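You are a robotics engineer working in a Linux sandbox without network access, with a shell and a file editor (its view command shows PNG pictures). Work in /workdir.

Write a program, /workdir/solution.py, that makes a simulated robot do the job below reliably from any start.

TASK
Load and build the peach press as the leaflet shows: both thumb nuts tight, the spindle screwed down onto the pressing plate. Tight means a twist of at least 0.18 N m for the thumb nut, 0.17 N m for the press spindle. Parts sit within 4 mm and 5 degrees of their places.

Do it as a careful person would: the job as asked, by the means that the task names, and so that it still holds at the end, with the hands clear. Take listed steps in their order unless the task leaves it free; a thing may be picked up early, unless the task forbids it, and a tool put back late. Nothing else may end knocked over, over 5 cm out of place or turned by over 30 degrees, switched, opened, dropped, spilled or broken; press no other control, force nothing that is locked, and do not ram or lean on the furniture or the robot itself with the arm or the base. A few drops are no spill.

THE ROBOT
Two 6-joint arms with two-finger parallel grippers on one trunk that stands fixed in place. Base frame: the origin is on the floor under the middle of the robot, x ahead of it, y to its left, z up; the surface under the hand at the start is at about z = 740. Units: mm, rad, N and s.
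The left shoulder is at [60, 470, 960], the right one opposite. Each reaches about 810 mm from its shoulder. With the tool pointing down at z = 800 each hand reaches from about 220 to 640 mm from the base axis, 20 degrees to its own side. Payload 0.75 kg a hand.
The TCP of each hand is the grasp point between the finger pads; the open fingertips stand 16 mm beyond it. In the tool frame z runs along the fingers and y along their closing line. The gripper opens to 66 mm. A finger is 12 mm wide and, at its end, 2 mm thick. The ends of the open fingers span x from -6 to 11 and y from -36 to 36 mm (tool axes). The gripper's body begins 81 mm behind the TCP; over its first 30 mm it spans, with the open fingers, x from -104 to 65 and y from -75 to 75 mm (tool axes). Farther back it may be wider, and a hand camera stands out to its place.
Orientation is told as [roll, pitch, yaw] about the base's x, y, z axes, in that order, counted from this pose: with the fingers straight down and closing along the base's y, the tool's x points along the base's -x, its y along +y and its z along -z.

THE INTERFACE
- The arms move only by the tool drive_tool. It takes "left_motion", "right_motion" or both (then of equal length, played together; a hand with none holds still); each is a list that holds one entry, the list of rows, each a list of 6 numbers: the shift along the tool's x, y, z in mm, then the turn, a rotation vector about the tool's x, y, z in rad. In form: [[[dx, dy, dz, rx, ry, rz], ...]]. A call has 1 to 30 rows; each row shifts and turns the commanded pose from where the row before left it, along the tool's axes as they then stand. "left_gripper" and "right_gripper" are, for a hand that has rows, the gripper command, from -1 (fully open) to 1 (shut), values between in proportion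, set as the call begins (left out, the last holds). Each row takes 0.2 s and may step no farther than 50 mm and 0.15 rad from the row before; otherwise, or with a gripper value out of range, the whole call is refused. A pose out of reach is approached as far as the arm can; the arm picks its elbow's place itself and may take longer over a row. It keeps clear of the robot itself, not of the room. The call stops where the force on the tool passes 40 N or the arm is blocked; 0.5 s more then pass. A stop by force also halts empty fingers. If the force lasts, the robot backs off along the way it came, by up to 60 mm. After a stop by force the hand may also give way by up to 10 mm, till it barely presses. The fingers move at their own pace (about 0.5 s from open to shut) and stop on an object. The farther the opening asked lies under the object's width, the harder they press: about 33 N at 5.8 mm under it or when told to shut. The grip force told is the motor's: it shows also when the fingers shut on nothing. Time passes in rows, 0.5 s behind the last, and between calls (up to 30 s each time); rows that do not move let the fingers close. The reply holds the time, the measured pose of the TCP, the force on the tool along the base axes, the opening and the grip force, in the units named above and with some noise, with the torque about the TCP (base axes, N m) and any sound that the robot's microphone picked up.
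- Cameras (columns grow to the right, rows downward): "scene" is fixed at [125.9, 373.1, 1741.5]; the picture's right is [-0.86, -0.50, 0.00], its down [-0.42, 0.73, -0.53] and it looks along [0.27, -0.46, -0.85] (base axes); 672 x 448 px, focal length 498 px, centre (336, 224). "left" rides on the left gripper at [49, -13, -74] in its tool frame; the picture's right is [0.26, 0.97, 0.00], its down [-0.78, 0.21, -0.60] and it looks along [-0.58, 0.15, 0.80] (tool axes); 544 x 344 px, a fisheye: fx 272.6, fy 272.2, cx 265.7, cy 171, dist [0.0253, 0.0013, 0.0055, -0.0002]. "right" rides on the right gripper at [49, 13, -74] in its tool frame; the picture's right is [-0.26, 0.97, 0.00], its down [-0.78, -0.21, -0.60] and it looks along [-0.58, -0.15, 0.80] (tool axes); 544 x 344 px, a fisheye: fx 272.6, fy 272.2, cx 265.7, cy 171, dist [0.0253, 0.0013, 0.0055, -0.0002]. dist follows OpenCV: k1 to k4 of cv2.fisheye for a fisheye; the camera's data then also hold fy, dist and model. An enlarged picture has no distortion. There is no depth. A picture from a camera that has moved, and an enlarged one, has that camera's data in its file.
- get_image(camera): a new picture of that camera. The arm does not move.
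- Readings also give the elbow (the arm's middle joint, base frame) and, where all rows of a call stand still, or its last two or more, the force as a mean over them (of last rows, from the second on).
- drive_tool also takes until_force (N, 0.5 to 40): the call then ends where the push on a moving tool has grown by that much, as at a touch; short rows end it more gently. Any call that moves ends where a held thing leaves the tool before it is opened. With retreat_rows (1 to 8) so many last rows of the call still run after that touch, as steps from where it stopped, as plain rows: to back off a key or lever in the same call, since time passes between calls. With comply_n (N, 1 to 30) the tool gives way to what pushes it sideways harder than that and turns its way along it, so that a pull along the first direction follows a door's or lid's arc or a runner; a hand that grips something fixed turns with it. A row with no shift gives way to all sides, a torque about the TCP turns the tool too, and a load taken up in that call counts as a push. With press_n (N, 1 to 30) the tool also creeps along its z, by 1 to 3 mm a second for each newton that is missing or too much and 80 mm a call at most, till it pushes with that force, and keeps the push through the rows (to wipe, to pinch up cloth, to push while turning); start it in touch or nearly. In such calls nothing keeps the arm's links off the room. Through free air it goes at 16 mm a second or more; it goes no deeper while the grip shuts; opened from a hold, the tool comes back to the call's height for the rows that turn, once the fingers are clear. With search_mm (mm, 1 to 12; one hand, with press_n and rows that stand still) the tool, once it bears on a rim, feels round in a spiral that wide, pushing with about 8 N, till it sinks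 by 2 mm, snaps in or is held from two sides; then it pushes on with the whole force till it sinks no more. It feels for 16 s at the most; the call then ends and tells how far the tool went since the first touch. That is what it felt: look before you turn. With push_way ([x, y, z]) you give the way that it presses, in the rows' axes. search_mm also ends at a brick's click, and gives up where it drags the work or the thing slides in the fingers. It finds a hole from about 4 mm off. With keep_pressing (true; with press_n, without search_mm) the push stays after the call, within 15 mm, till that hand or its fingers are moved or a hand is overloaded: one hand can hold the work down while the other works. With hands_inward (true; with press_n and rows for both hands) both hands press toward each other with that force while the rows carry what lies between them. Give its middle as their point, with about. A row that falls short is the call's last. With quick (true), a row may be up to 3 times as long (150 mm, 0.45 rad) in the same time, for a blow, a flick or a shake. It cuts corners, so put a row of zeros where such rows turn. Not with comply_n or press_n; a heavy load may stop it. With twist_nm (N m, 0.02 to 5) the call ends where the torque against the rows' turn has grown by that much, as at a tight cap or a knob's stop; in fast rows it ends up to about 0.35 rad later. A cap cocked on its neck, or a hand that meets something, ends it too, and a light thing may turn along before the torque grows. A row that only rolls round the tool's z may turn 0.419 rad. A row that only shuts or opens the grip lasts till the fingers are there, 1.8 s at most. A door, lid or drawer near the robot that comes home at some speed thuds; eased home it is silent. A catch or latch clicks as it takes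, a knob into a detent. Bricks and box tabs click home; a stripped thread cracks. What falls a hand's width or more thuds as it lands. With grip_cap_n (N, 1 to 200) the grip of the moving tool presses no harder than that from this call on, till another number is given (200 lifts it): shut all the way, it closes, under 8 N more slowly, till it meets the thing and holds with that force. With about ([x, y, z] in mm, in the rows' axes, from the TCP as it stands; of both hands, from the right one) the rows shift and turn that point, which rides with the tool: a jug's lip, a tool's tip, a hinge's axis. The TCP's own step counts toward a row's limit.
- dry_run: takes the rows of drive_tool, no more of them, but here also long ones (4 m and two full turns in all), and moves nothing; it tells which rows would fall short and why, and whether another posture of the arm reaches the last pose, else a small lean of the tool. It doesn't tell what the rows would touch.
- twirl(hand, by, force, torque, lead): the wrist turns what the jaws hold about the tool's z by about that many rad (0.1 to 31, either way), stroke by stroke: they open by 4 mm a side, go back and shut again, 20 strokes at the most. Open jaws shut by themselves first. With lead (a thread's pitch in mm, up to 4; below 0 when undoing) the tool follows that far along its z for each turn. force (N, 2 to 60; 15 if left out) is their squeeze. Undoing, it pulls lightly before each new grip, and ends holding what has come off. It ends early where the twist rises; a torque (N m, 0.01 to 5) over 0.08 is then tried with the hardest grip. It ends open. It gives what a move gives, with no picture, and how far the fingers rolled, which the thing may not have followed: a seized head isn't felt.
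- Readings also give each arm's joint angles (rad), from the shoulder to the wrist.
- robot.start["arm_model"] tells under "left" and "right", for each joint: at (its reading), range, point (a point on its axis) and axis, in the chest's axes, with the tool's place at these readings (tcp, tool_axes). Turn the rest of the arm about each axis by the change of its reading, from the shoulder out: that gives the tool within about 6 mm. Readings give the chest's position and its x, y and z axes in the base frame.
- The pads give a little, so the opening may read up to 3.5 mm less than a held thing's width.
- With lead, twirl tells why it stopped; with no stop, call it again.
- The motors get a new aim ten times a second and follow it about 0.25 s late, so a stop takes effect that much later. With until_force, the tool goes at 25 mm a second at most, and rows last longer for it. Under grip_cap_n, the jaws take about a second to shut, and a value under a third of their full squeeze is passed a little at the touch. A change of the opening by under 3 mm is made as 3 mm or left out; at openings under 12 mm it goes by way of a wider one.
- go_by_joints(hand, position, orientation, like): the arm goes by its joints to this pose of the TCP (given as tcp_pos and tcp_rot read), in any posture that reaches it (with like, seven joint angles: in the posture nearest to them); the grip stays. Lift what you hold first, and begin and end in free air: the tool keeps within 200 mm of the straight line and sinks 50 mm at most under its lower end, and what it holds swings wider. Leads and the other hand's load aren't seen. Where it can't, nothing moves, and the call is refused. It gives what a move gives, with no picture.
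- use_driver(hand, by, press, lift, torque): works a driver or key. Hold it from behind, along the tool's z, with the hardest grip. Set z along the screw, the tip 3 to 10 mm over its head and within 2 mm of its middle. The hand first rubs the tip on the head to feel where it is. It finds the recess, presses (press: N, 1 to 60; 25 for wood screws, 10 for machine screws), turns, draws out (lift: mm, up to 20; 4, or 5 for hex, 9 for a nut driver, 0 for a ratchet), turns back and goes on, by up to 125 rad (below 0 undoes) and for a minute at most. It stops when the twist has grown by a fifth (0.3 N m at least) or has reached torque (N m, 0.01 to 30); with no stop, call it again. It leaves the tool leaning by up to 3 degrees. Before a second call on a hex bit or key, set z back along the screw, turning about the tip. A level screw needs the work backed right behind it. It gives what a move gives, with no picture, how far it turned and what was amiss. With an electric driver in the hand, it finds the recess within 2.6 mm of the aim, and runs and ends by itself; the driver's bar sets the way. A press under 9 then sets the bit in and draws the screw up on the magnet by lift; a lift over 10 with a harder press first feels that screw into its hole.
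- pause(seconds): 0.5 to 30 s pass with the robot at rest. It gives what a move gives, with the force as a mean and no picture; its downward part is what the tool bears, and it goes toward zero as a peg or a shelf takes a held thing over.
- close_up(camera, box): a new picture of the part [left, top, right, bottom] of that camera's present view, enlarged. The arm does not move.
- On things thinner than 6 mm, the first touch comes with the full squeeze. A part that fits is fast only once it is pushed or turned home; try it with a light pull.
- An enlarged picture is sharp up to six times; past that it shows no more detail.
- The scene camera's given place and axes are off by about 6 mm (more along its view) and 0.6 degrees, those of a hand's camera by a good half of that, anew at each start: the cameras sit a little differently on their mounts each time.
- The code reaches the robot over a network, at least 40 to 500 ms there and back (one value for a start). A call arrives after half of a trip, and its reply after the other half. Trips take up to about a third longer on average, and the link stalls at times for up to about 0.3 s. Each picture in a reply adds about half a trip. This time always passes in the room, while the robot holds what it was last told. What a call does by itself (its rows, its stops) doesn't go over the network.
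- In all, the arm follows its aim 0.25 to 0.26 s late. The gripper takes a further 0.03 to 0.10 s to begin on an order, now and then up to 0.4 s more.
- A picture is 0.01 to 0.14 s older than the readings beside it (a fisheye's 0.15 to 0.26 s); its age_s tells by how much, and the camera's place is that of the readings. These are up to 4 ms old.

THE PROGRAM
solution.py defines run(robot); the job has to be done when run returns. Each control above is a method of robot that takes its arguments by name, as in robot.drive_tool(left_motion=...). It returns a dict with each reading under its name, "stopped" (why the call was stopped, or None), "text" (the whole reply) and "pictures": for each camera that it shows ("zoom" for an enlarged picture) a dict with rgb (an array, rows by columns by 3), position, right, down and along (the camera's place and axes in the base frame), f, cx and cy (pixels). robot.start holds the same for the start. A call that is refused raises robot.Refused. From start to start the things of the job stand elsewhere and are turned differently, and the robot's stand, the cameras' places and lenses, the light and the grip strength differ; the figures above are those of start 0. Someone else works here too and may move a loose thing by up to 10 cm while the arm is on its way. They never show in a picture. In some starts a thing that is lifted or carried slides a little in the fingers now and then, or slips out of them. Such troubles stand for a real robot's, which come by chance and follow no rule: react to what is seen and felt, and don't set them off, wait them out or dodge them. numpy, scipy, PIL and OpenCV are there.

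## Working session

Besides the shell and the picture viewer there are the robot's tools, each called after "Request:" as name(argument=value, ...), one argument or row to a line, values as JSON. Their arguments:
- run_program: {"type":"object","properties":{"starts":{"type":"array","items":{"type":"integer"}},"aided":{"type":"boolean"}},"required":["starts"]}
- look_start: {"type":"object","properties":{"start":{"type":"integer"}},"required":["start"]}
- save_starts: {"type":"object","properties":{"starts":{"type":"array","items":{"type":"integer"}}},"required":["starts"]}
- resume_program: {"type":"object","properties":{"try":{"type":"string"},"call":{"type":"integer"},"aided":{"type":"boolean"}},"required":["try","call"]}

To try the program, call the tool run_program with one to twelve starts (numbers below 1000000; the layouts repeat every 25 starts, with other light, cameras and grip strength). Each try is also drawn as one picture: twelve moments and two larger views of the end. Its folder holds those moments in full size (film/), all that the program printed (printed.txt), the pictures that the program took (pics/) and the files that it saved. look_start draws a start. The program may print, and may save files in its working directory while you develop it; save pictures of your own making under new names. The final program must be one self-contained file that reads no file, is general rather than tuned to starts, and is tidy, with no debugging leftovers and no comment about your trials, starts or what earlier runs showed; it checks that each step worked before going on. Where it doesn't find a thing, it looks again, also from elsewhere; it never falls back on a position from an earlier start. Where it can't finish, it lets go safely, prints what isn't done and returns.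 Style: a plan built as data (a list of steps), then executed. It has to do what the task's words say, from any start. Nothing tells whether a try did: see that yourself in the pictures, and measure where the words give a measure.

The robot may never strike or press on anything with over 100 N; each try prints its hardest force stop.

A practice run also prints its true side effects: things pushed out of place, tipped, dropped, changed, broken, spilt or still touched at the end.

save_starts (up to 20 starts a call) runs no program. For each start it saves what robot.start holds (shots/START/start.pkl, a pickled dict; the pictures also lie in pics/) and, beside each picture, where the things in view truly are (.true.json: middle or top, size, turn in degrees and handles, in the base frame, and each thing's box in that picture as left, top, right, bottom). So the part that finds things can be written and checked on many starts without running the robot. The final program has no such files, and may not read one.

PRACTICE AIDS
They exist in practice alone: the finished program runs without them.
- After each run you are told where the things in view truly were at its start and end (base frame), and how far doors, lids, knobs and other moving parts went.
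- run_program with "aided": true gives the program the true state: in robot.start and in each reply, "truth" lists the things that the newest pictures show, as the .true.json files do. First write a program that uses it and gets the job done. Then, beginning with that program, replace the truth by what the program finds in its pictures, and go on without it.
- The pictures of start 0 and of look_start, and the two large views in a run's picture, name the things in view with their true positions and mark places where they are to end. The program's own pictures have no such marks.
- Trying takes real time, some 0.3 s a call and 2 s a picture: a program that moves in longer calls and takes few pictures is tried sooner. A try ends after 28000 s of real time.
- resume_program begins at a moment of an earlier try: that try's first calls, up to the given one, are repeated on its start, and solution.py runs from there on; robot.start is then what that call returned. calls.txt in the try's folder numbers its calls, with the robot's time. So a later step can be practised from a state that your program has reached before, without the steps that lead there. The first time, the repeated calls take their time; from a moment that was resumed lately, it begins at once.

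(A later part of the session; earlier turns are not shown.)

View /workdir/tmp/m.png

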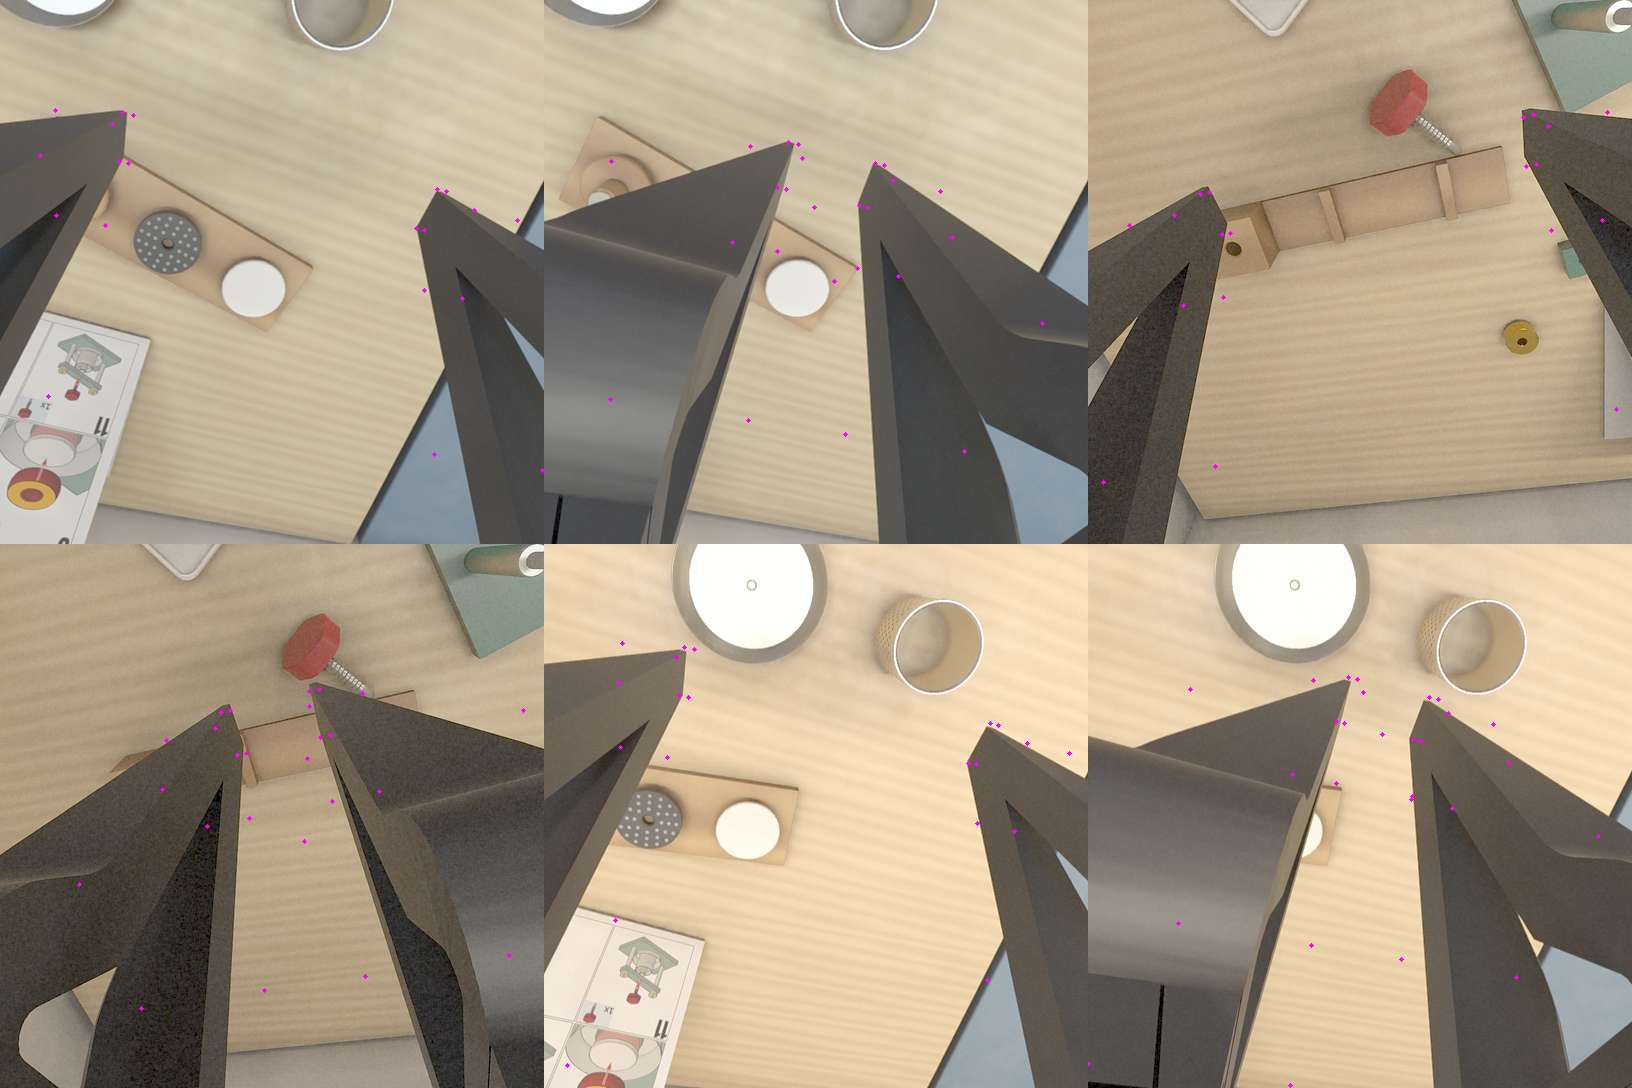

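```bash
cd /workdir && ls -la . src tools exp tmp | head -120
```

```text
.:
total 72
drwxr-xr-x 10 agent agent  4096 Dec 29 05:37 .
drwxr-xr-x 22 root  root   4096 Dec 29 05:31 ..
drwxr-xr-x  2 agent agent  4096 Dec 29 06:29 exp
drwxr-xr-x  2 agent agent  4096 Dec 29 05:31 pics
drwxr-xr-x 26 agent agent  4096 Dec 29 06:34 runs
drwxr-xr-x 22 agent agent  4096 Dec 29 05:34 shots
-rw-r--r--  1 agent agent 25648 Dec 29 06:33 solution.py
drwxr-xr-x  2 agent agent  4096 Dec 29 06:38 src
drwxr-xr-x  3 agent agent  4096 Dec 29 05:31 start0
drwxr-xr-x  2 agent agent  4096 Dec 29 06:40 tmp
drwxr-xr-x  2 agent agent  4096 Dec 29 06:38 tools

exp:
total 60
drwxr-xr-x  2 agent agent 4096 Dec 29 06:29 .
drwxr-xr-x 10 agent agent 4096 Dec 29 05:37 ..
-rw-r--r--  1 agent agent 1580 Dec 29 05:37 e1.py
-rw-r--r--  1 agent agent 4545 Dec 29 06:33 e10.py
-rw-r--r--  1 agent agent 1658 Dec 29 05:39 e2.py
-rw-r--r--  1 agent agent 1347 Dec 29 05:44 e3.py
-rw-r--r--  1 agent agent 1442 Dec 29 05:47 e4.py
-rw-r--r--  1 agent agent 2107 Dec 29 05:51 e5.py
-rw-r--r--  1 agent agent  572 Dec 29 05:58 e6.py
-rw-r--r--  1 agent agent 1329 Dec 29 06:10 e7.py
-rw-r--r--  1 agent agent 1807 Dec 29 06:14 e8.py
-rw-r--r--  1 agent agent 1350 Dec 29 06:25 e9.py
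-rw-r--r--  1 agent agent 6326 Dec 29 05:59 lib0.py

src:
total 56
drwxr-xr-x  2 agent agent 4096 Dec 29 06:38 .
drwxr-xr-x 10 agent agent 4096 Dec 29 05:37 ..
-rw-r--r--  1 agent agent 4575 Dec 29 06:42 a_geometry.py
-rw-r--r--  1 agent agent 1847 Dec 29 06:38 b_parts.py
-rw-r--r--  1 agent agent 5211 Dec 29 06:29 b_shapes.py
-rw-r--r--  1 agent agent  278 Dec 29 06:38 c_colours.py
-rw-r--r--  1 agent agent 9469 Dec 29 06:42 c_vision.py
-rw-r--r--  1 agent agent 6941 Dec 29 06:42 d_arm.py
-rw-r--r--  1 agent agent 3402 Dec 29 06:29 e_room.py

tmp:
total 9100
drwxr-xr-x  2 agent agent    4096 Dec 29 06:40 .
drwxr-xr-x 10 agent agent    4096 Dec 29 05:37 ..
-rw-r--r--  1 agent agent     652 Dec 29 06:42 cal0.pkl
-rw-r--r--  1 agent agent     652 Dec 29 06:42 cal10.pkl
-rw-r--r--  1 agent agent     652 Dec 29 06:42 cal12.pkl
-rw-r--r--  1 agent agent     652 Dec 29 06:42 cal13.pkl
-rw-r--r--  1 agent agent     652 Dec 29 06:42 cal14.pkl
-rw-r--r--  1 agent agent     652 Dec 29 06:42 cal16.pkl
-rw-r--r--  1 agent agent     652 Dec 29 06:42 cal17.pkl
-rw-r--r--  1 agent agent     652 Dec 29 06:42 cal18.pkl
-rw-r--r--  1 agent agent     652 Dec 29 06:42 cal3.pkl
-rw-r--r--  1 agent agent     652 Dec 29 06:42 cal4.pkl
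-rw-r--r--  1 agent agent     652 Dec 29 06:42 cal6.pkl
-rw-r--r--  1 agent agent 2574608 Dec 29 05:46 hull.npy
-rw-r--r--  1 agent agent   31705 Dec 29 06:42 lib.py
-rw-r--r--  1 agent agent 2255648 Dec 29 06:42 m.png
-rw-r--r--  1 agent agent 1767258 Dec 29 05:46 m2.png
-rw-r--r--  1 agent agent 2514000 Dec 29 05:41 m3.png
-rw-r--r--  1 agent agent     508 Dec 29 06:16 o.py
-rw-r--r--  1 agent agent    5389 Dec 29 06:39 sight0.pkl
-rw-r--r--  1 agent agent    4869 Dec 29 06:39 sight10.pkl
-rw-r--r--  1 agent agent    4869 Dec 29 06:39 sight12.pkl
-rw-r--r--  1 agent agent    4869 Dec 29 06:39 sight13.pkl
-rw-r--r--  1 agent agent    4869 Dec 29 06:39 sight14.pkl
-rw-r--r--  1 agent agent    4869 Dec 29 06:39 sight16.pkl
-rw-r--r--  1 agent agent    4869 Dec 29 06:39 sight17.pkl
-rw-r--r--  1 agent agent    4609 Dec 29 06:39 sight18.pkl
-rw-r--r--  1 agent agent    4869 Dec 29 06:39 sight3.pkl
-rw-r--r--  1 agent agent    4869 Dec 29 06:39 sight4.pkl
-rw-r--r--  1 agent agent    4869 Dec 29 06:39 sight6.pkl
-rw-r--r--  1 agent agent     578 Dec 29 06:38 t1.py
-rw-r--r--  1 agent agent     428 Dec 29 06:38 t2.py
-rw-r--r--  1 agent agent    1438 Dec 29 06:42 t3.py
-rw-r--r--  1 agent agent    2318 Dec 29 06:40 t4.py
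-rw-r--r--  1 agent agent    2704 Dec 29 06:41 t5.py

tools:
total 40
drwxr-xr-x  2 agent agent 4096 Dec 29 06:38 .
drwxr-xr-x 10 agent agent 4096 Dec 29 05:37 ..
-rw-r--r--  1 agent agent  561 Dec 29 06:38 build.py
-rw-r--r--  1 agent agent 1435 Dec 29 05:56 cal1.py
-rw-r--r--  1 agent agent 1662 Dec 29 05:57 cal2.py
-rw-r--r--  1 agent agent 1635 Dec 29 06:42 dev.py
-rw-r--r--  1 agent agent 1077 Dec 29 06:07 layouts.py
-rw-r--r--  1 agent agent 7399 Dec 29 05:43 metro.py
-rw-r--r--  1 agent agent  780 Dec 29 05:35 mont.py
```

```bash
cd /workdir && cat src/a_geometry.py src/b_shapes.py src/b_parts.py
```

```text
"""Builds the peach press with two arms, guided by the hand cameras.

Units are mm, rad and N. A pose is a 4x4 matrix; most functions also take stacks of them.
"""
from dataclasses import dataclass, field
from functools import cached_property

import cv2
import numpy as np
from scipy.optimize import least_squares
from scipy.spatial.transform import Rotation

TABLE = 740.0
DEG = np.pi / 180


class Trouble(Exception):
    """A step did not go as planned."""


# ---------------------------------------------------------------- poses

def shift(x=0.0, y=0.0, z=0.0):
    offset = np.stack(np.broadcast_arrays(x, y, z), -1)
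    pose = np.tile(np.eye(4), offset.shape[:-1] + (1, 1))
    pose[..., :3, 3] = offset
    return pose


def turn(axis, angle):
    i, j = {'x': (1, 2), 'y': (2, 0), 'z': (0, 1)}[axis]
    pose = np.tile(np.eye(4), np.shape(angle) + (1, 1))
    pose[..., i, i] = pose[..., j, j] = np.cos(angle)
    pose[..., j, i] = np.sin(angle)
    pose[..., i, j] = -np.sin(angle)
    return pose


def pose_of(step):
    """The pose for a shift and a rotation vector, six numbers."""
    step = np.asarray(step, float)
    pose = shift(step[..., 0], step[..., 1], step[..., 2])
    pose[..., :3, :3] = Rotation.from_rotvec(step[..., 3:]).as_matrix()
    return pose


def step_of(pose):
    return np.concatenate([pose[..., :3, 3], Rotation.from_matrix(pose[..., :3, :3]).as_rotvec()], -1)


def invert(pose):
    return np.linalg.inv(pose)


def carry(pose, points):
    """Points (n, 3) given in a frame, expressed in the frame's parent."""
    return points @ np.swapaxes(pose[..., :3, :3], -1, -2) + pose[..., None, :3, 3]


def length(vectors):
    return np.linalg.norm(vectors, axis=-1)


def unit(vectors):
    return vectors / np.maximum(length(vectors), 1e-9)[..., None]


def heading(vector):
    return np.arctan2(vector[..., 1], vector[..., 0])


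def wrap(angle, period=2 * np.pi):
    return (angle + period / 2) % period - period / 2


def lean(pose):
    """The angle between a frame's z and the vertical."""
    return np.arccos(np.clip(pose[..., 2, 2], -1, 1))


def grid(*axes):
    """Every combination of the values, one flat array for each axis."""
    return [values.ravel() for values in np.meshgrid(*axes, indexing='ij')]


def between(start, end, count):
    """Poses on the straight way from start (left out) to end."""
    steps = np.linspace(0, 1, count + 1)[1:, None] * step_of(invert(start) @ end)
    return start @ pose_of(steps)


DOWN = turn('y', np.pi)


def pointing(azimuth, tilt, spin=0.0):
    """Fingers tilted out of the vertical toward an azimuth, then rolled about themselves."""
    return turn('z', azimuth) @ turn('y', -tilt) @ DOWN @ turn('z', spin)


# ---------------------------------------------------------------- kinematics

SHOULDERS = {'left': np.array([60.0, 470.0, 960.0]), 'right': np.array([60.0, -470.0, 960.0])}
ELBOW_OFFSET, UPPER_ARM, FOREARM, HAND = 60.0, 300.0, 300.0, 199.75
# The ranges in use keep off the joints' stops, the stretched elbow and the straight wrist.
JOINT_LOW = np.array([-2.0, -1.2, 0.45, -2.9, 0.2, -2.95])
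JOINT_HIGH = np.array([2.0, 1.19, 2.9, 2.9, 2.12, 2.95])


def arm_frames(root, joints):
    """The poses of elbow and tool, for an arm whose shoulder has the pose `root`."""
    q = np.moveaxis(joints, -1, 0)
    elbow = root @ turn('z', q[0]) @ turn('y', q[1]) @ shift(ELBOW_OFFSET, 0, UPPER_ARM) @ turn('y', q[2])
    tool = elbow @ shift(z=FOREARM) @ turn('z', q[3]) @ turn('y', q[4]) @ turn('z', q[5]) @ shift(z=HAND)
    return elbow, tool


def arm_joints(root, tool):
    """The joint angles for a tool pose, elbow up; the arm is stretched toward what is too far."""
    tool = invert(root) @ tool
    wrist = tool[..., :3, 3] - HAND * tool[..., :3, 2]
    upper, crank = np.hypot(ELBOW_OFFSET, UPPER_ARM), np.arctan2(ELBOW_OFFSET, UPPER_ARM)
    bend = np.arccos(np.clip((length(wrist) ** 2 - upper ** 2 - FOREARM ** 2) / (2 * upper * FOREARM), -1, 1))
    slope = (np.arctan2(length(wrist[..., :2]), wrist[..., 2])
             - np.arctan2(FOREARM * np.sin(bend), upper + FOREARM * np.cos(bend)))
    rest = np.swapaxes(turn('z', heading(wrist)) @ turn('y', slope + bend), -1, -2) @ tool
    return np.stack([heading(wrist), slope - crank, bend + crank, heading(rest[..., :3, 2]), lean(rest),
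                     np.arctan2(rest[..., 2, 1], -rest[..., 2, 0])], -1)


def joint_margin(joints):
    """How far the nearest joint is from the end of its range; below zero it is beyond."""
    return np.minimum(joints - JOINT_LOW, JOINT_HIGH - joints).min(-1)


# ---------------------------------------------------------------- shapes

def circle(radius, z, x=0.0):
    """Points on a level circle, with their tangents: (n, 2, 3)."""
    angle = np.linspace(0, 2 * np.pi, int(np.clip(2 * radius, 14, 56)), endpoint=False)
    cos, sin, zero = np.cos(angle), np.sin(angle), 0 * angle
    return np.stack([np.c_[x + radius * cos, radius * sin, z + zero], np.c_[-sin, cos, zero]], 1)


def segment(start, end, spacing=5.0):
    start, end = np.array(start, float), np.array(end, float)
    count = int(np.clip(length(end - start) / spacing, 2, 24))
    share = (np.arange(count)[:, None] + 0.5) / count
    return np.stack([start + share * (end - start), np.tile(unit(end - start), (count, 1))], 1)


def corner_distance(*gaps):
    """The signed distance to a convex body from the distances to its faces."""
    return np.sqrt(sum(np.maximum(gap, 0) ** 2 for gap in gaps)) + np.minimum(np.maximum.reduce(gaps), 0)


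class Bore:
    """An upright round hole, given as (radius, z) from below; a blind one has a floor."""

    def __init__(self, *profile, x=0.0, blind=False):
        self.radii, self.heights = np.array(profile, float).T
        self.x, self.blind = x, blind

    def outside(self, points):
        return np.hypot(points[..., 0] - self.x, points[..., 1]) - np.interp(points[..., 2], self.heights, self.radii)

    def depth(self, points):
        inside = -self.outside(points)
        return np.minimum(inside, points[..., 2] - self.heights[0]) if self.blind else inside

    def creases(self):
        return [circle(radius, z, self.x) for radius, z in zip(self.radii, self.heights)]


class Round(Bore):
    """An upright turned body, given as (radius, z) from below."""

    def __init__(self, *profile, x=0.0, bores=()):
        super().__init__(*profile, x=x)
        self.bores = bores

    def distance(self, points):
        z = points[..., 2]
        return corner_distance(self.outside(points), np.maximum(self.heights[0] - z, z - self.heights[-1]))

    def flanks(self, eye):
        """The lines along which the wall turns away from the eye."""
        toward, lines = eye[:2] - [self.x, 0], []
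        for (r0, r1), (z0, z1) in zip(zip(self.radii, self.radii[1:]), zip(self.heights, self.heights[1:])):
            cosine = (r0 + (r1 - r0) / (z1 - z0) * (eye[2] - z0)) / max(length(toward), 1e-6)
            if z1 - z0 > 4 and abs(cosine) < 0.9:
                for angle in heading(toward) + np.array([1, -1]) * np.arccos(cosine):
                    ends = [(self.x + r * np.cos(angle), r * np.sin(angle), z) for r, z in ((r0, z0), (r1, z1))]
                    lines.append(segment(*ends, spacing=3.0))
        return lines


class Block:
    def __init__(self, low, high, bores=()):
        self.low, self.high, self.bores = np.array(low, float), np.array(high, float), bores

    def distance(self, points):
        return corner_distance(*np.moveaxis(np.maximum(self.low - points, points - self.high), -1, 0))

    def creases(self):
        corners = np.array(grid(*zip(self.low, self.high))).T
        return [segment(a, b) for a in corners for b in corners if (b > a).sum() == 1 and (b >= a).all()]

    def flanks(self, eye):
        return []


@dataclass(eq=False)
class Shape:
    """What a thing looks like and the room it takes."""
    solids: list
    marks: list = field(default_factory=list)
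    paints: list = field(default_factory=list)
    symmetry: float = 0.0
    rest: np.ndarray = field(default_factory=shift)

    def distance(self, points):
        return np.minimum.reduce([np.maximum.reduce([solid.distance(points)] + [b.depth(points) for b in solid.bores])
                                  for solid in self.solids])

    @cached_property
    def creases(self):
        bodies = self.solids + [bore for solid in self.solids for bore in solid.bores]
        return np.vstack([line for body in bodies for line in body.creases()] + self.marks)

    @cached_property
    def middle(self):
        return (self.creases[:, 0].min(0) + self.creases[:, 0].max(0)) / 2

    @cached_property
    def radius(self):
        return length(self.creases[:, 0] - self.middle).max()

    def hides(self, points, eye, start=0.0):
        """Which of the points the eye cannot see for this shape."""
        ways, far = unit(eye - points), length(eye - points)
        along, hidden = np.full(len(points), start), np.zeros(len(points), bool)
        for _ in range(40):
            gap = self.distance(points + along[:, None] * ways)
            hidden |= gap < -0.08
            along = np.minimum(along + np.maximum(0.8 * gap, 0.4 + 0.03 * along), far)
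            if (hidden | (along > np.minimum(far - 1, 400))).all():
                break
        return hidden

    def outline(self, eye):
        """The edges that the eye sees, as points and tangents."""
        edges = np.vstack([self.creases] + [line for solid in self.solids for line in solid.flanks(eye)])
        return edges[~self.hides(edges[:, 0], eye, 0.4)]


@dataclass(eq=False)
class Thing:
    name: str
    shape: Shape
    pose: np.ndarray = None

    @property
    def middle(self):
        return carry(self.pose, self.shape.middle[None])[0]


#SHAPES
POST_X, BASE_TOP, RECESS_FLOOR, POST_TOP, STUD_TOP = 78.0, 17.3, 12.3, 115.0, 143.0

BASE = Shape([Block((-100, -65, 0), (100, 65, BASE_TOP), [Bore((48.7, RECESS_FLOOR), (48.7, 16), (50, BASE_TOP), blind=True)])]
             + [Round((8, BASE_TOP), (8, POST_TOP), x=x) for x in (-POST_X, POST_X)]
             + [Round((4, POST_TOP), (4, STUD_TOP - 1), (3, STUD_TOP), x=x) for x in (-POST_X, POST_X)],
             paints=[('green', np.array([(x, y, BASE_TOP) for x in (-94, -60, -20, 20, 60, 94) for y in (-59, -30, 30, 59)]))],
             symmetry=np.pi)
PAN = Shape([Round((46.5, 0), (56, 27), bores=[Bore((47, 5), (55, 27), blind=True)]), Round((4, 5), (4, 10), (2.5, 12))])
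DRAIN = Shape([Round((28, 0), (28, 8), bores=[Bore((4.6, 6.8), (5.8, 8))])], rest=shift(z=20))
RING = Shape([Round((26, 0), (26, 16), bores=[Bore((9, 0), (9, 16))])], [circle(24.5, 16), circle(11.5, 16)], rest=shift(z=4))
DIVIDER = Shape([Round((28, 0), (28, 5))], rest=shift(z=20))
SLEEVE = Shape([Round((32.5, 0), (32.5, 66), bores=[Bore((29.5, 0), (29.5, 66))])])
PRESSER = Shape([Round((28, 0), (28, 7)), Round((11, 7), (11, 36)), Round((9, 36), (9, 37.5))], rest=shift(z=20))
BAR = Shape([Block((-94, -15, 0), (94, 15, 16), [Bore((5, 0), (5, 16), x=x) for x in (-POST_X, 0, POST_X)])], symmetry=np.pi)
NUT = Shape([Round((8, 0), (8, 5.5)), Round((15, 5.5), (15, 17), bores=[Bore((4.4, 16), (5, 17))])])
SPINDLE = Shape([Round((5, 0), (5, 60)), Round((25, 60), (25, 78))], symmetry=2 * np.pi,
                rest=shift(z=4) @ turn('y', 71 * DEG))
DISH = Shape([Block((-80, -45, 0), (80, 45, 8))], symmetry=np.pi)
BOARD = Shape([Block((-125, -40, 0), (125, 40, 12))], symmetry=np.pi)
REST = Shape([Block((-130, -25, 0), (130, 25, 40))], symmetry=2 * np.pi)
LEAFLET = Shape([Block((-210, 0, -150), (210, 297, 0))], symmetry=2 * np.pi, rest=turn('x', 63 * DEG))
```

```bash
cd /workdir && cat src/c_vision.py src/c_colours.py
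```

```text
# ---------------------------------------------------------------- seeing

DIRECTIONS = 8
WOOD = np.array([0.22, -0.42, 0.0])
#COLOURS


class View:
    """An enlarged picture from a hand camera, with the arm's state when it was taken."""

    def __init__(self, picture, arm):
        self.rgb, self.arm, self.opening = picture['rgb'], arm, arm.opening
        self.focal, self.centre = picture['f'], np.array([picture['cx'], picture['cy']])
        self.size = np.array(self.rgb.shape[1::-1])
        self.joints = arm_joints(arm.given_root, camera_pose(picture) @ invert(arm.given_mount))
        self.paints = {}

    @property
    def tool(self):
        return self.arm.tool(self.joints)

    @property
    def pose(self):
        return self.tool @ self.arm.mount

    def project(self, points):
        """The pixels of points in the camera's frame."""
        return points[..., :2] * (self.focal / np.maximum(points[..., 2:], 5.0)) + self.centre

    def sample(self, picture, pixels, *layer):
        column, row = np.moveaxis(np.clip(pixels + 0.5, 0, self.size - 1).astype(np.int32), -1, 0)
        return picture[(*layer, row, column)]

    @cached_property
    def free(self):
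        """Where the picture is not covered by the fingers; its border counts as covered."""
        free = np.pad(np.ones(self.size[::-1] - 8, np.uint8), 4)
        for side in (-1, 1):
            corners = FINGER_CORNERS * [1, side, 1] + [0, side * self.opening / 2, 0]
            hull = cv2.convexHull(self.project(carry(invert(self.arm.mount), corners)).astype(np.int32))
            cv2.fillConvexPoly(free, hull, 0)
            cv2.polylines(free, [hull], True, 0, int(self.focal * self.arm.mount_doubt / 45) + 3)
        return free > 0

    @cached_property
    def tones(self):
        return cv2.GaussianBlur(np.log(self.rgb.astype(np.float32) + 50), (0, 0), 0.9)

    @cached_property
    def edge_gaps(self):
        """For each direction of edge, every pixel's distance to the nearest such edge."""
        smooth = cv2.GaussianBlur(self.tones, (0, 0), 0.7)
        dx, dy = cv2.Sobel(smooth, -1, 1, 0) / 8, cv2.Sobel(smooth, -1, 0, 1) / 8
        xx, xy, yy = (dx * dx).sum(2), (dx * dy).sum(2), (dy * dy).sum(2)
        strength, angle = np.sqrt(xx + yy), np.arctan2(2 * xy, xx - yy) / 2
        faint = 1e4 * np.clip(3 * np.median(strength), 0.008, 0.02)
        across = [(1e4 * strength * part(angle)).astype(np.int16) for part in (np.cos, np.sin)]
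        edges = cv2.Canny(*across, faint, 1.5 * faint, L2gradient=True) > 0
        return np.array([cv2.distanceTransform((~edges | (np.abs(wrap(angle - way, np.pi)) > 0.33)).astype(np.uint8),
                                               cv2.DIST_L2, 3) for way in np.arange(DIRECTIONS) * np.pi / DIRECTIONS])

    @cached_property
    def colours(self):
        """Redness, blueness and brightness, as logarithms."""
        red, green, blue = np.moveaxis(np.log(cv2.GaussianBlur(self.rgb, (0, 0), 1.0).astype(np.float32) + 4), 2, 0)
        return np.dstack([red - green, blue - green, np.maximum(red, green)])

    def paint(self, name):
        """How well each pixel has a named colour, from 0 to 1."""
        if name not in self.paints:
            low, high = np.array(COLOURS[name], np.float32).T
            colours = self.colours - (self.arm.table_colour - WOOD).astype(np.float32)
            beyond = np.maximum(low - colours, colours - high) / np.float32([0.08, 0.08, 0.3])
            self.paints[name] = np.clip(1 - beyond.max(2), 0, 1)
        return self.paints[name]

    def nearest_edges(self, pixels, normals, reach):
        """How far along the normals the likeliest edges lie, and how strong they are."""
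        offsets = np.arange(-reach - 1.5, reach + 1.6, 0.5)
        lines = pixels[:, None] + offsets[:, None] * normals[:, None]
        tones = sum(cv2.remap(self.tones, (lines + aside * normals[:, None, ::-1] * [1, -1]).astype(np.float32), None,
                              cv2.INTER_LINEAR, borderMode=cv2.BORDER_REPLICATE) for aside in (-1.5, 0, 1.5)) / 3
        slope, offsets = length(tones[:, 2:] - tones[:, :-2]), offsets[2:-2]
        before, peak, after = slope[:, :-2], slope[:, 1:-1], slope[:, 2:]
        merit = ((peak > before) & (peak >= after)) * np.minimum(peak, 0.09) * np.exp(-(offsets / reach) ** 2)
        best = np.arange(len(pixels)), merit.argmax(1)
        fraction = (before - after)[best] / np.minimum((before - 2 * peak + after)[best], -1e-6)
        return offsets[best[1]] + 0.25 * np.clip(fraction, -1, 1), np.where(merit[best] > 0, peak[best], 0)


class Sketch:
    """The edges and coloured spots of a shape that a view should show with the shape near a pose."""

    def __init__(self, view, shape, pose, others=(), masked=True):
        self.view, self.from_base = view, invert(view.pose)
        eye = view.pose[:3, 3]
        local_eye = carry(invert(pose), eye[None])[0]

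        def shown(points):
            world = carry(pose, points)
            seen = view.sample(view.free, view.project(carry(self.from_base, world))) | (not masked)
            for other in others:
                frame = invert(other.pose)
                seen &= ~other.shape.hides(carry(frame, world), carry(frame, eye[None])[0], 1.0)
            return seen

        edges = shape.outline(local_eye)
        seen = shown(edges[:, 0])
        self.edges, self.share = edges[seen], seen.mean()
        self.spots = [(name, spots[shown(spots) & ~shape.hides(spots, local_eye, 0.4)]) for name, spots in shape.paints]

    def pixels(self, poses, points):
        return self.view.project(carry(self.from_base @ poses, points))

    def lines(self, poses, every=1):
        """The pixels of the edge points and the edges' normals there."""
        points, tangents = np.swapaxes(self.edges[::every], 0, 1)
        pixels = self.pixels(poses, points)
        return pixels, (self.pixels(poses, points + 0.1 * tangents) - pixels)[..., ::-1] * [-1, 1]

    def edge_score(self, poses, width, every=1):
        pixels, normals = self.lines(poses, every)
        ways = np.round(heading(normals) * (DIRECTIONS / np.pi)).astype(np.int32) % DIRECTIONS
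        gaps = self.view.sample(self.view.edge_gaps, pixels, ways)
        return np.maximum(1 - (gaps / width) ** 2, 0).sum(-1) / max(gaps.shape[-1], 1)

    def paint_score(self, poses):
        scores = [self.view.sample(self.view.paint(name), self.pixels(poses, spots)).mean(-1)
                  for name, spots in self.spots if len(spots)]
        return np.mean(scores, 0) if scores else np.ones(poses.shape[:-2])

    def match(self, pose, reach):
        """Pairs the edge points with edges in the picture; gives the weighted misses for any pose."""
        pixels, normals = self.lines(pose)
        normals = unit(normals)
        offsets, strength = self.view.nearest_edges(pixels, normals, reach)
        found = pixels + offsets[:, None] * normals
        weights = np.sqrt(np.clip((strength - 0.008) / 0.06, 0, 1))
        return lambda poses: ((self.pixels(poses, self.edges[:, 0]) - found) * normals).sum(-1) * weights


@dataclass
class Fit:
    pose: np.ndarray
    edges: float = 0.0
    paint: float = 0.0
    share: float = 0.0


def fit(view, shape, guess, spread, others=(), masked=True):
    """The pose near a guess at which a shape best matches a view.

    `spread` is the doubt in the guess: three shifts and three turns along the base's axes.
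    """
    spread = np.maximum(np.array(spread, float), 1e-5)
    pivot = shift(*carry(guess, shape.middle[None])[0])
    random = np.random.default_rng(0)

    def posed(steps):
        return pivot @ pose_of(steps * spread) @ invert(pivot) @ guess

    sketch = Sketch(view, shape, guess, others, masked)
    if len(sketch.edges) < 16:
        return Fit(guess)
    slope = (sketch.pixels(posed(1e-3 * np.eye(6)), sketch.edges[:, 0]) - sketch.pixels(guess, sketch.edges[:, 0])) / 1e-3
    effect = np.einsum('inu,jnu->ij', slope, slope) / len(sketch.edges)
    blur = np.sqrt(np.trace(effect) / 3)
    steps = np.vstack([np.zeros(6), random.normal(size=(int(np.clip(300 * blur, 600, 5000)), 6))])
    while blur > 0.8:
        poses = posed(steps)
        merit = (sketch.edge_score(poses, 1.5 + 0.35 * blur, len(sketch.edges) // (60 if blur > 4 else 140) + 1)
                 + 0.7 * sketch.paint_score(poses) - 0.004 * (steps ** 2).sum(1))
        parents = steps[np.argsort(-merit)[:30]]
        if blur > 5:
            sketch = Sketch(view, shape, posed(parents[0]), others, masked)
            if len(sketch.edges) < 16:
                return Fit(guess)
        blur *= 0.7
        scatter = np.linalg.cholesky(np.linalg.inv(effect / (0.3 * blur) ** 2 + 6 * np.eye(6)))
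        steps = np.vstack([parents, np.repeat(parents, 18, 0) + random.normal(size=(540, 6)) @ scatter.T])
    step = steps[0]
    for reach in (3.5, 2.5, 2.0):
        sketch = Sketch(view, shape, posed(step), others, masked)
        if len(sketch.edges) < 16:
            return Fit(guess)
        misses = sketch.match(posed(step), reach)
        for _ in range(4):
            miss = misses(posed(step))
            slope = (misses(posed(step + 1e-3 * np.eye(6))) - miss) / 1e-3
            weighted = slope * 0.5 / (1 + (miss / 0.6) ** 2)
            step = step - np.linalg.solve(weighted @ slope.T + np.eye(6), weighted @ miss + step)
    pose = posed(step)
    return Fit(pose, sketch.edge_score(pose, 2.5), sketch.paint_score(pose), sketch.share)

COLOURS = {'green': ((-1.5, -0.14), (-0.5, 0.05), (-2.5, 0.2))}
FINGER_CORNERS = np.array([(x, y, z) for z, low, high, thick in ((16, -3, 8, 2), (0, -8, 13, 9), (-29, -21, 22, 22), (-48, -28, 28, 28))
                           for x in (low, high) for y in (0, thick)], float)
```

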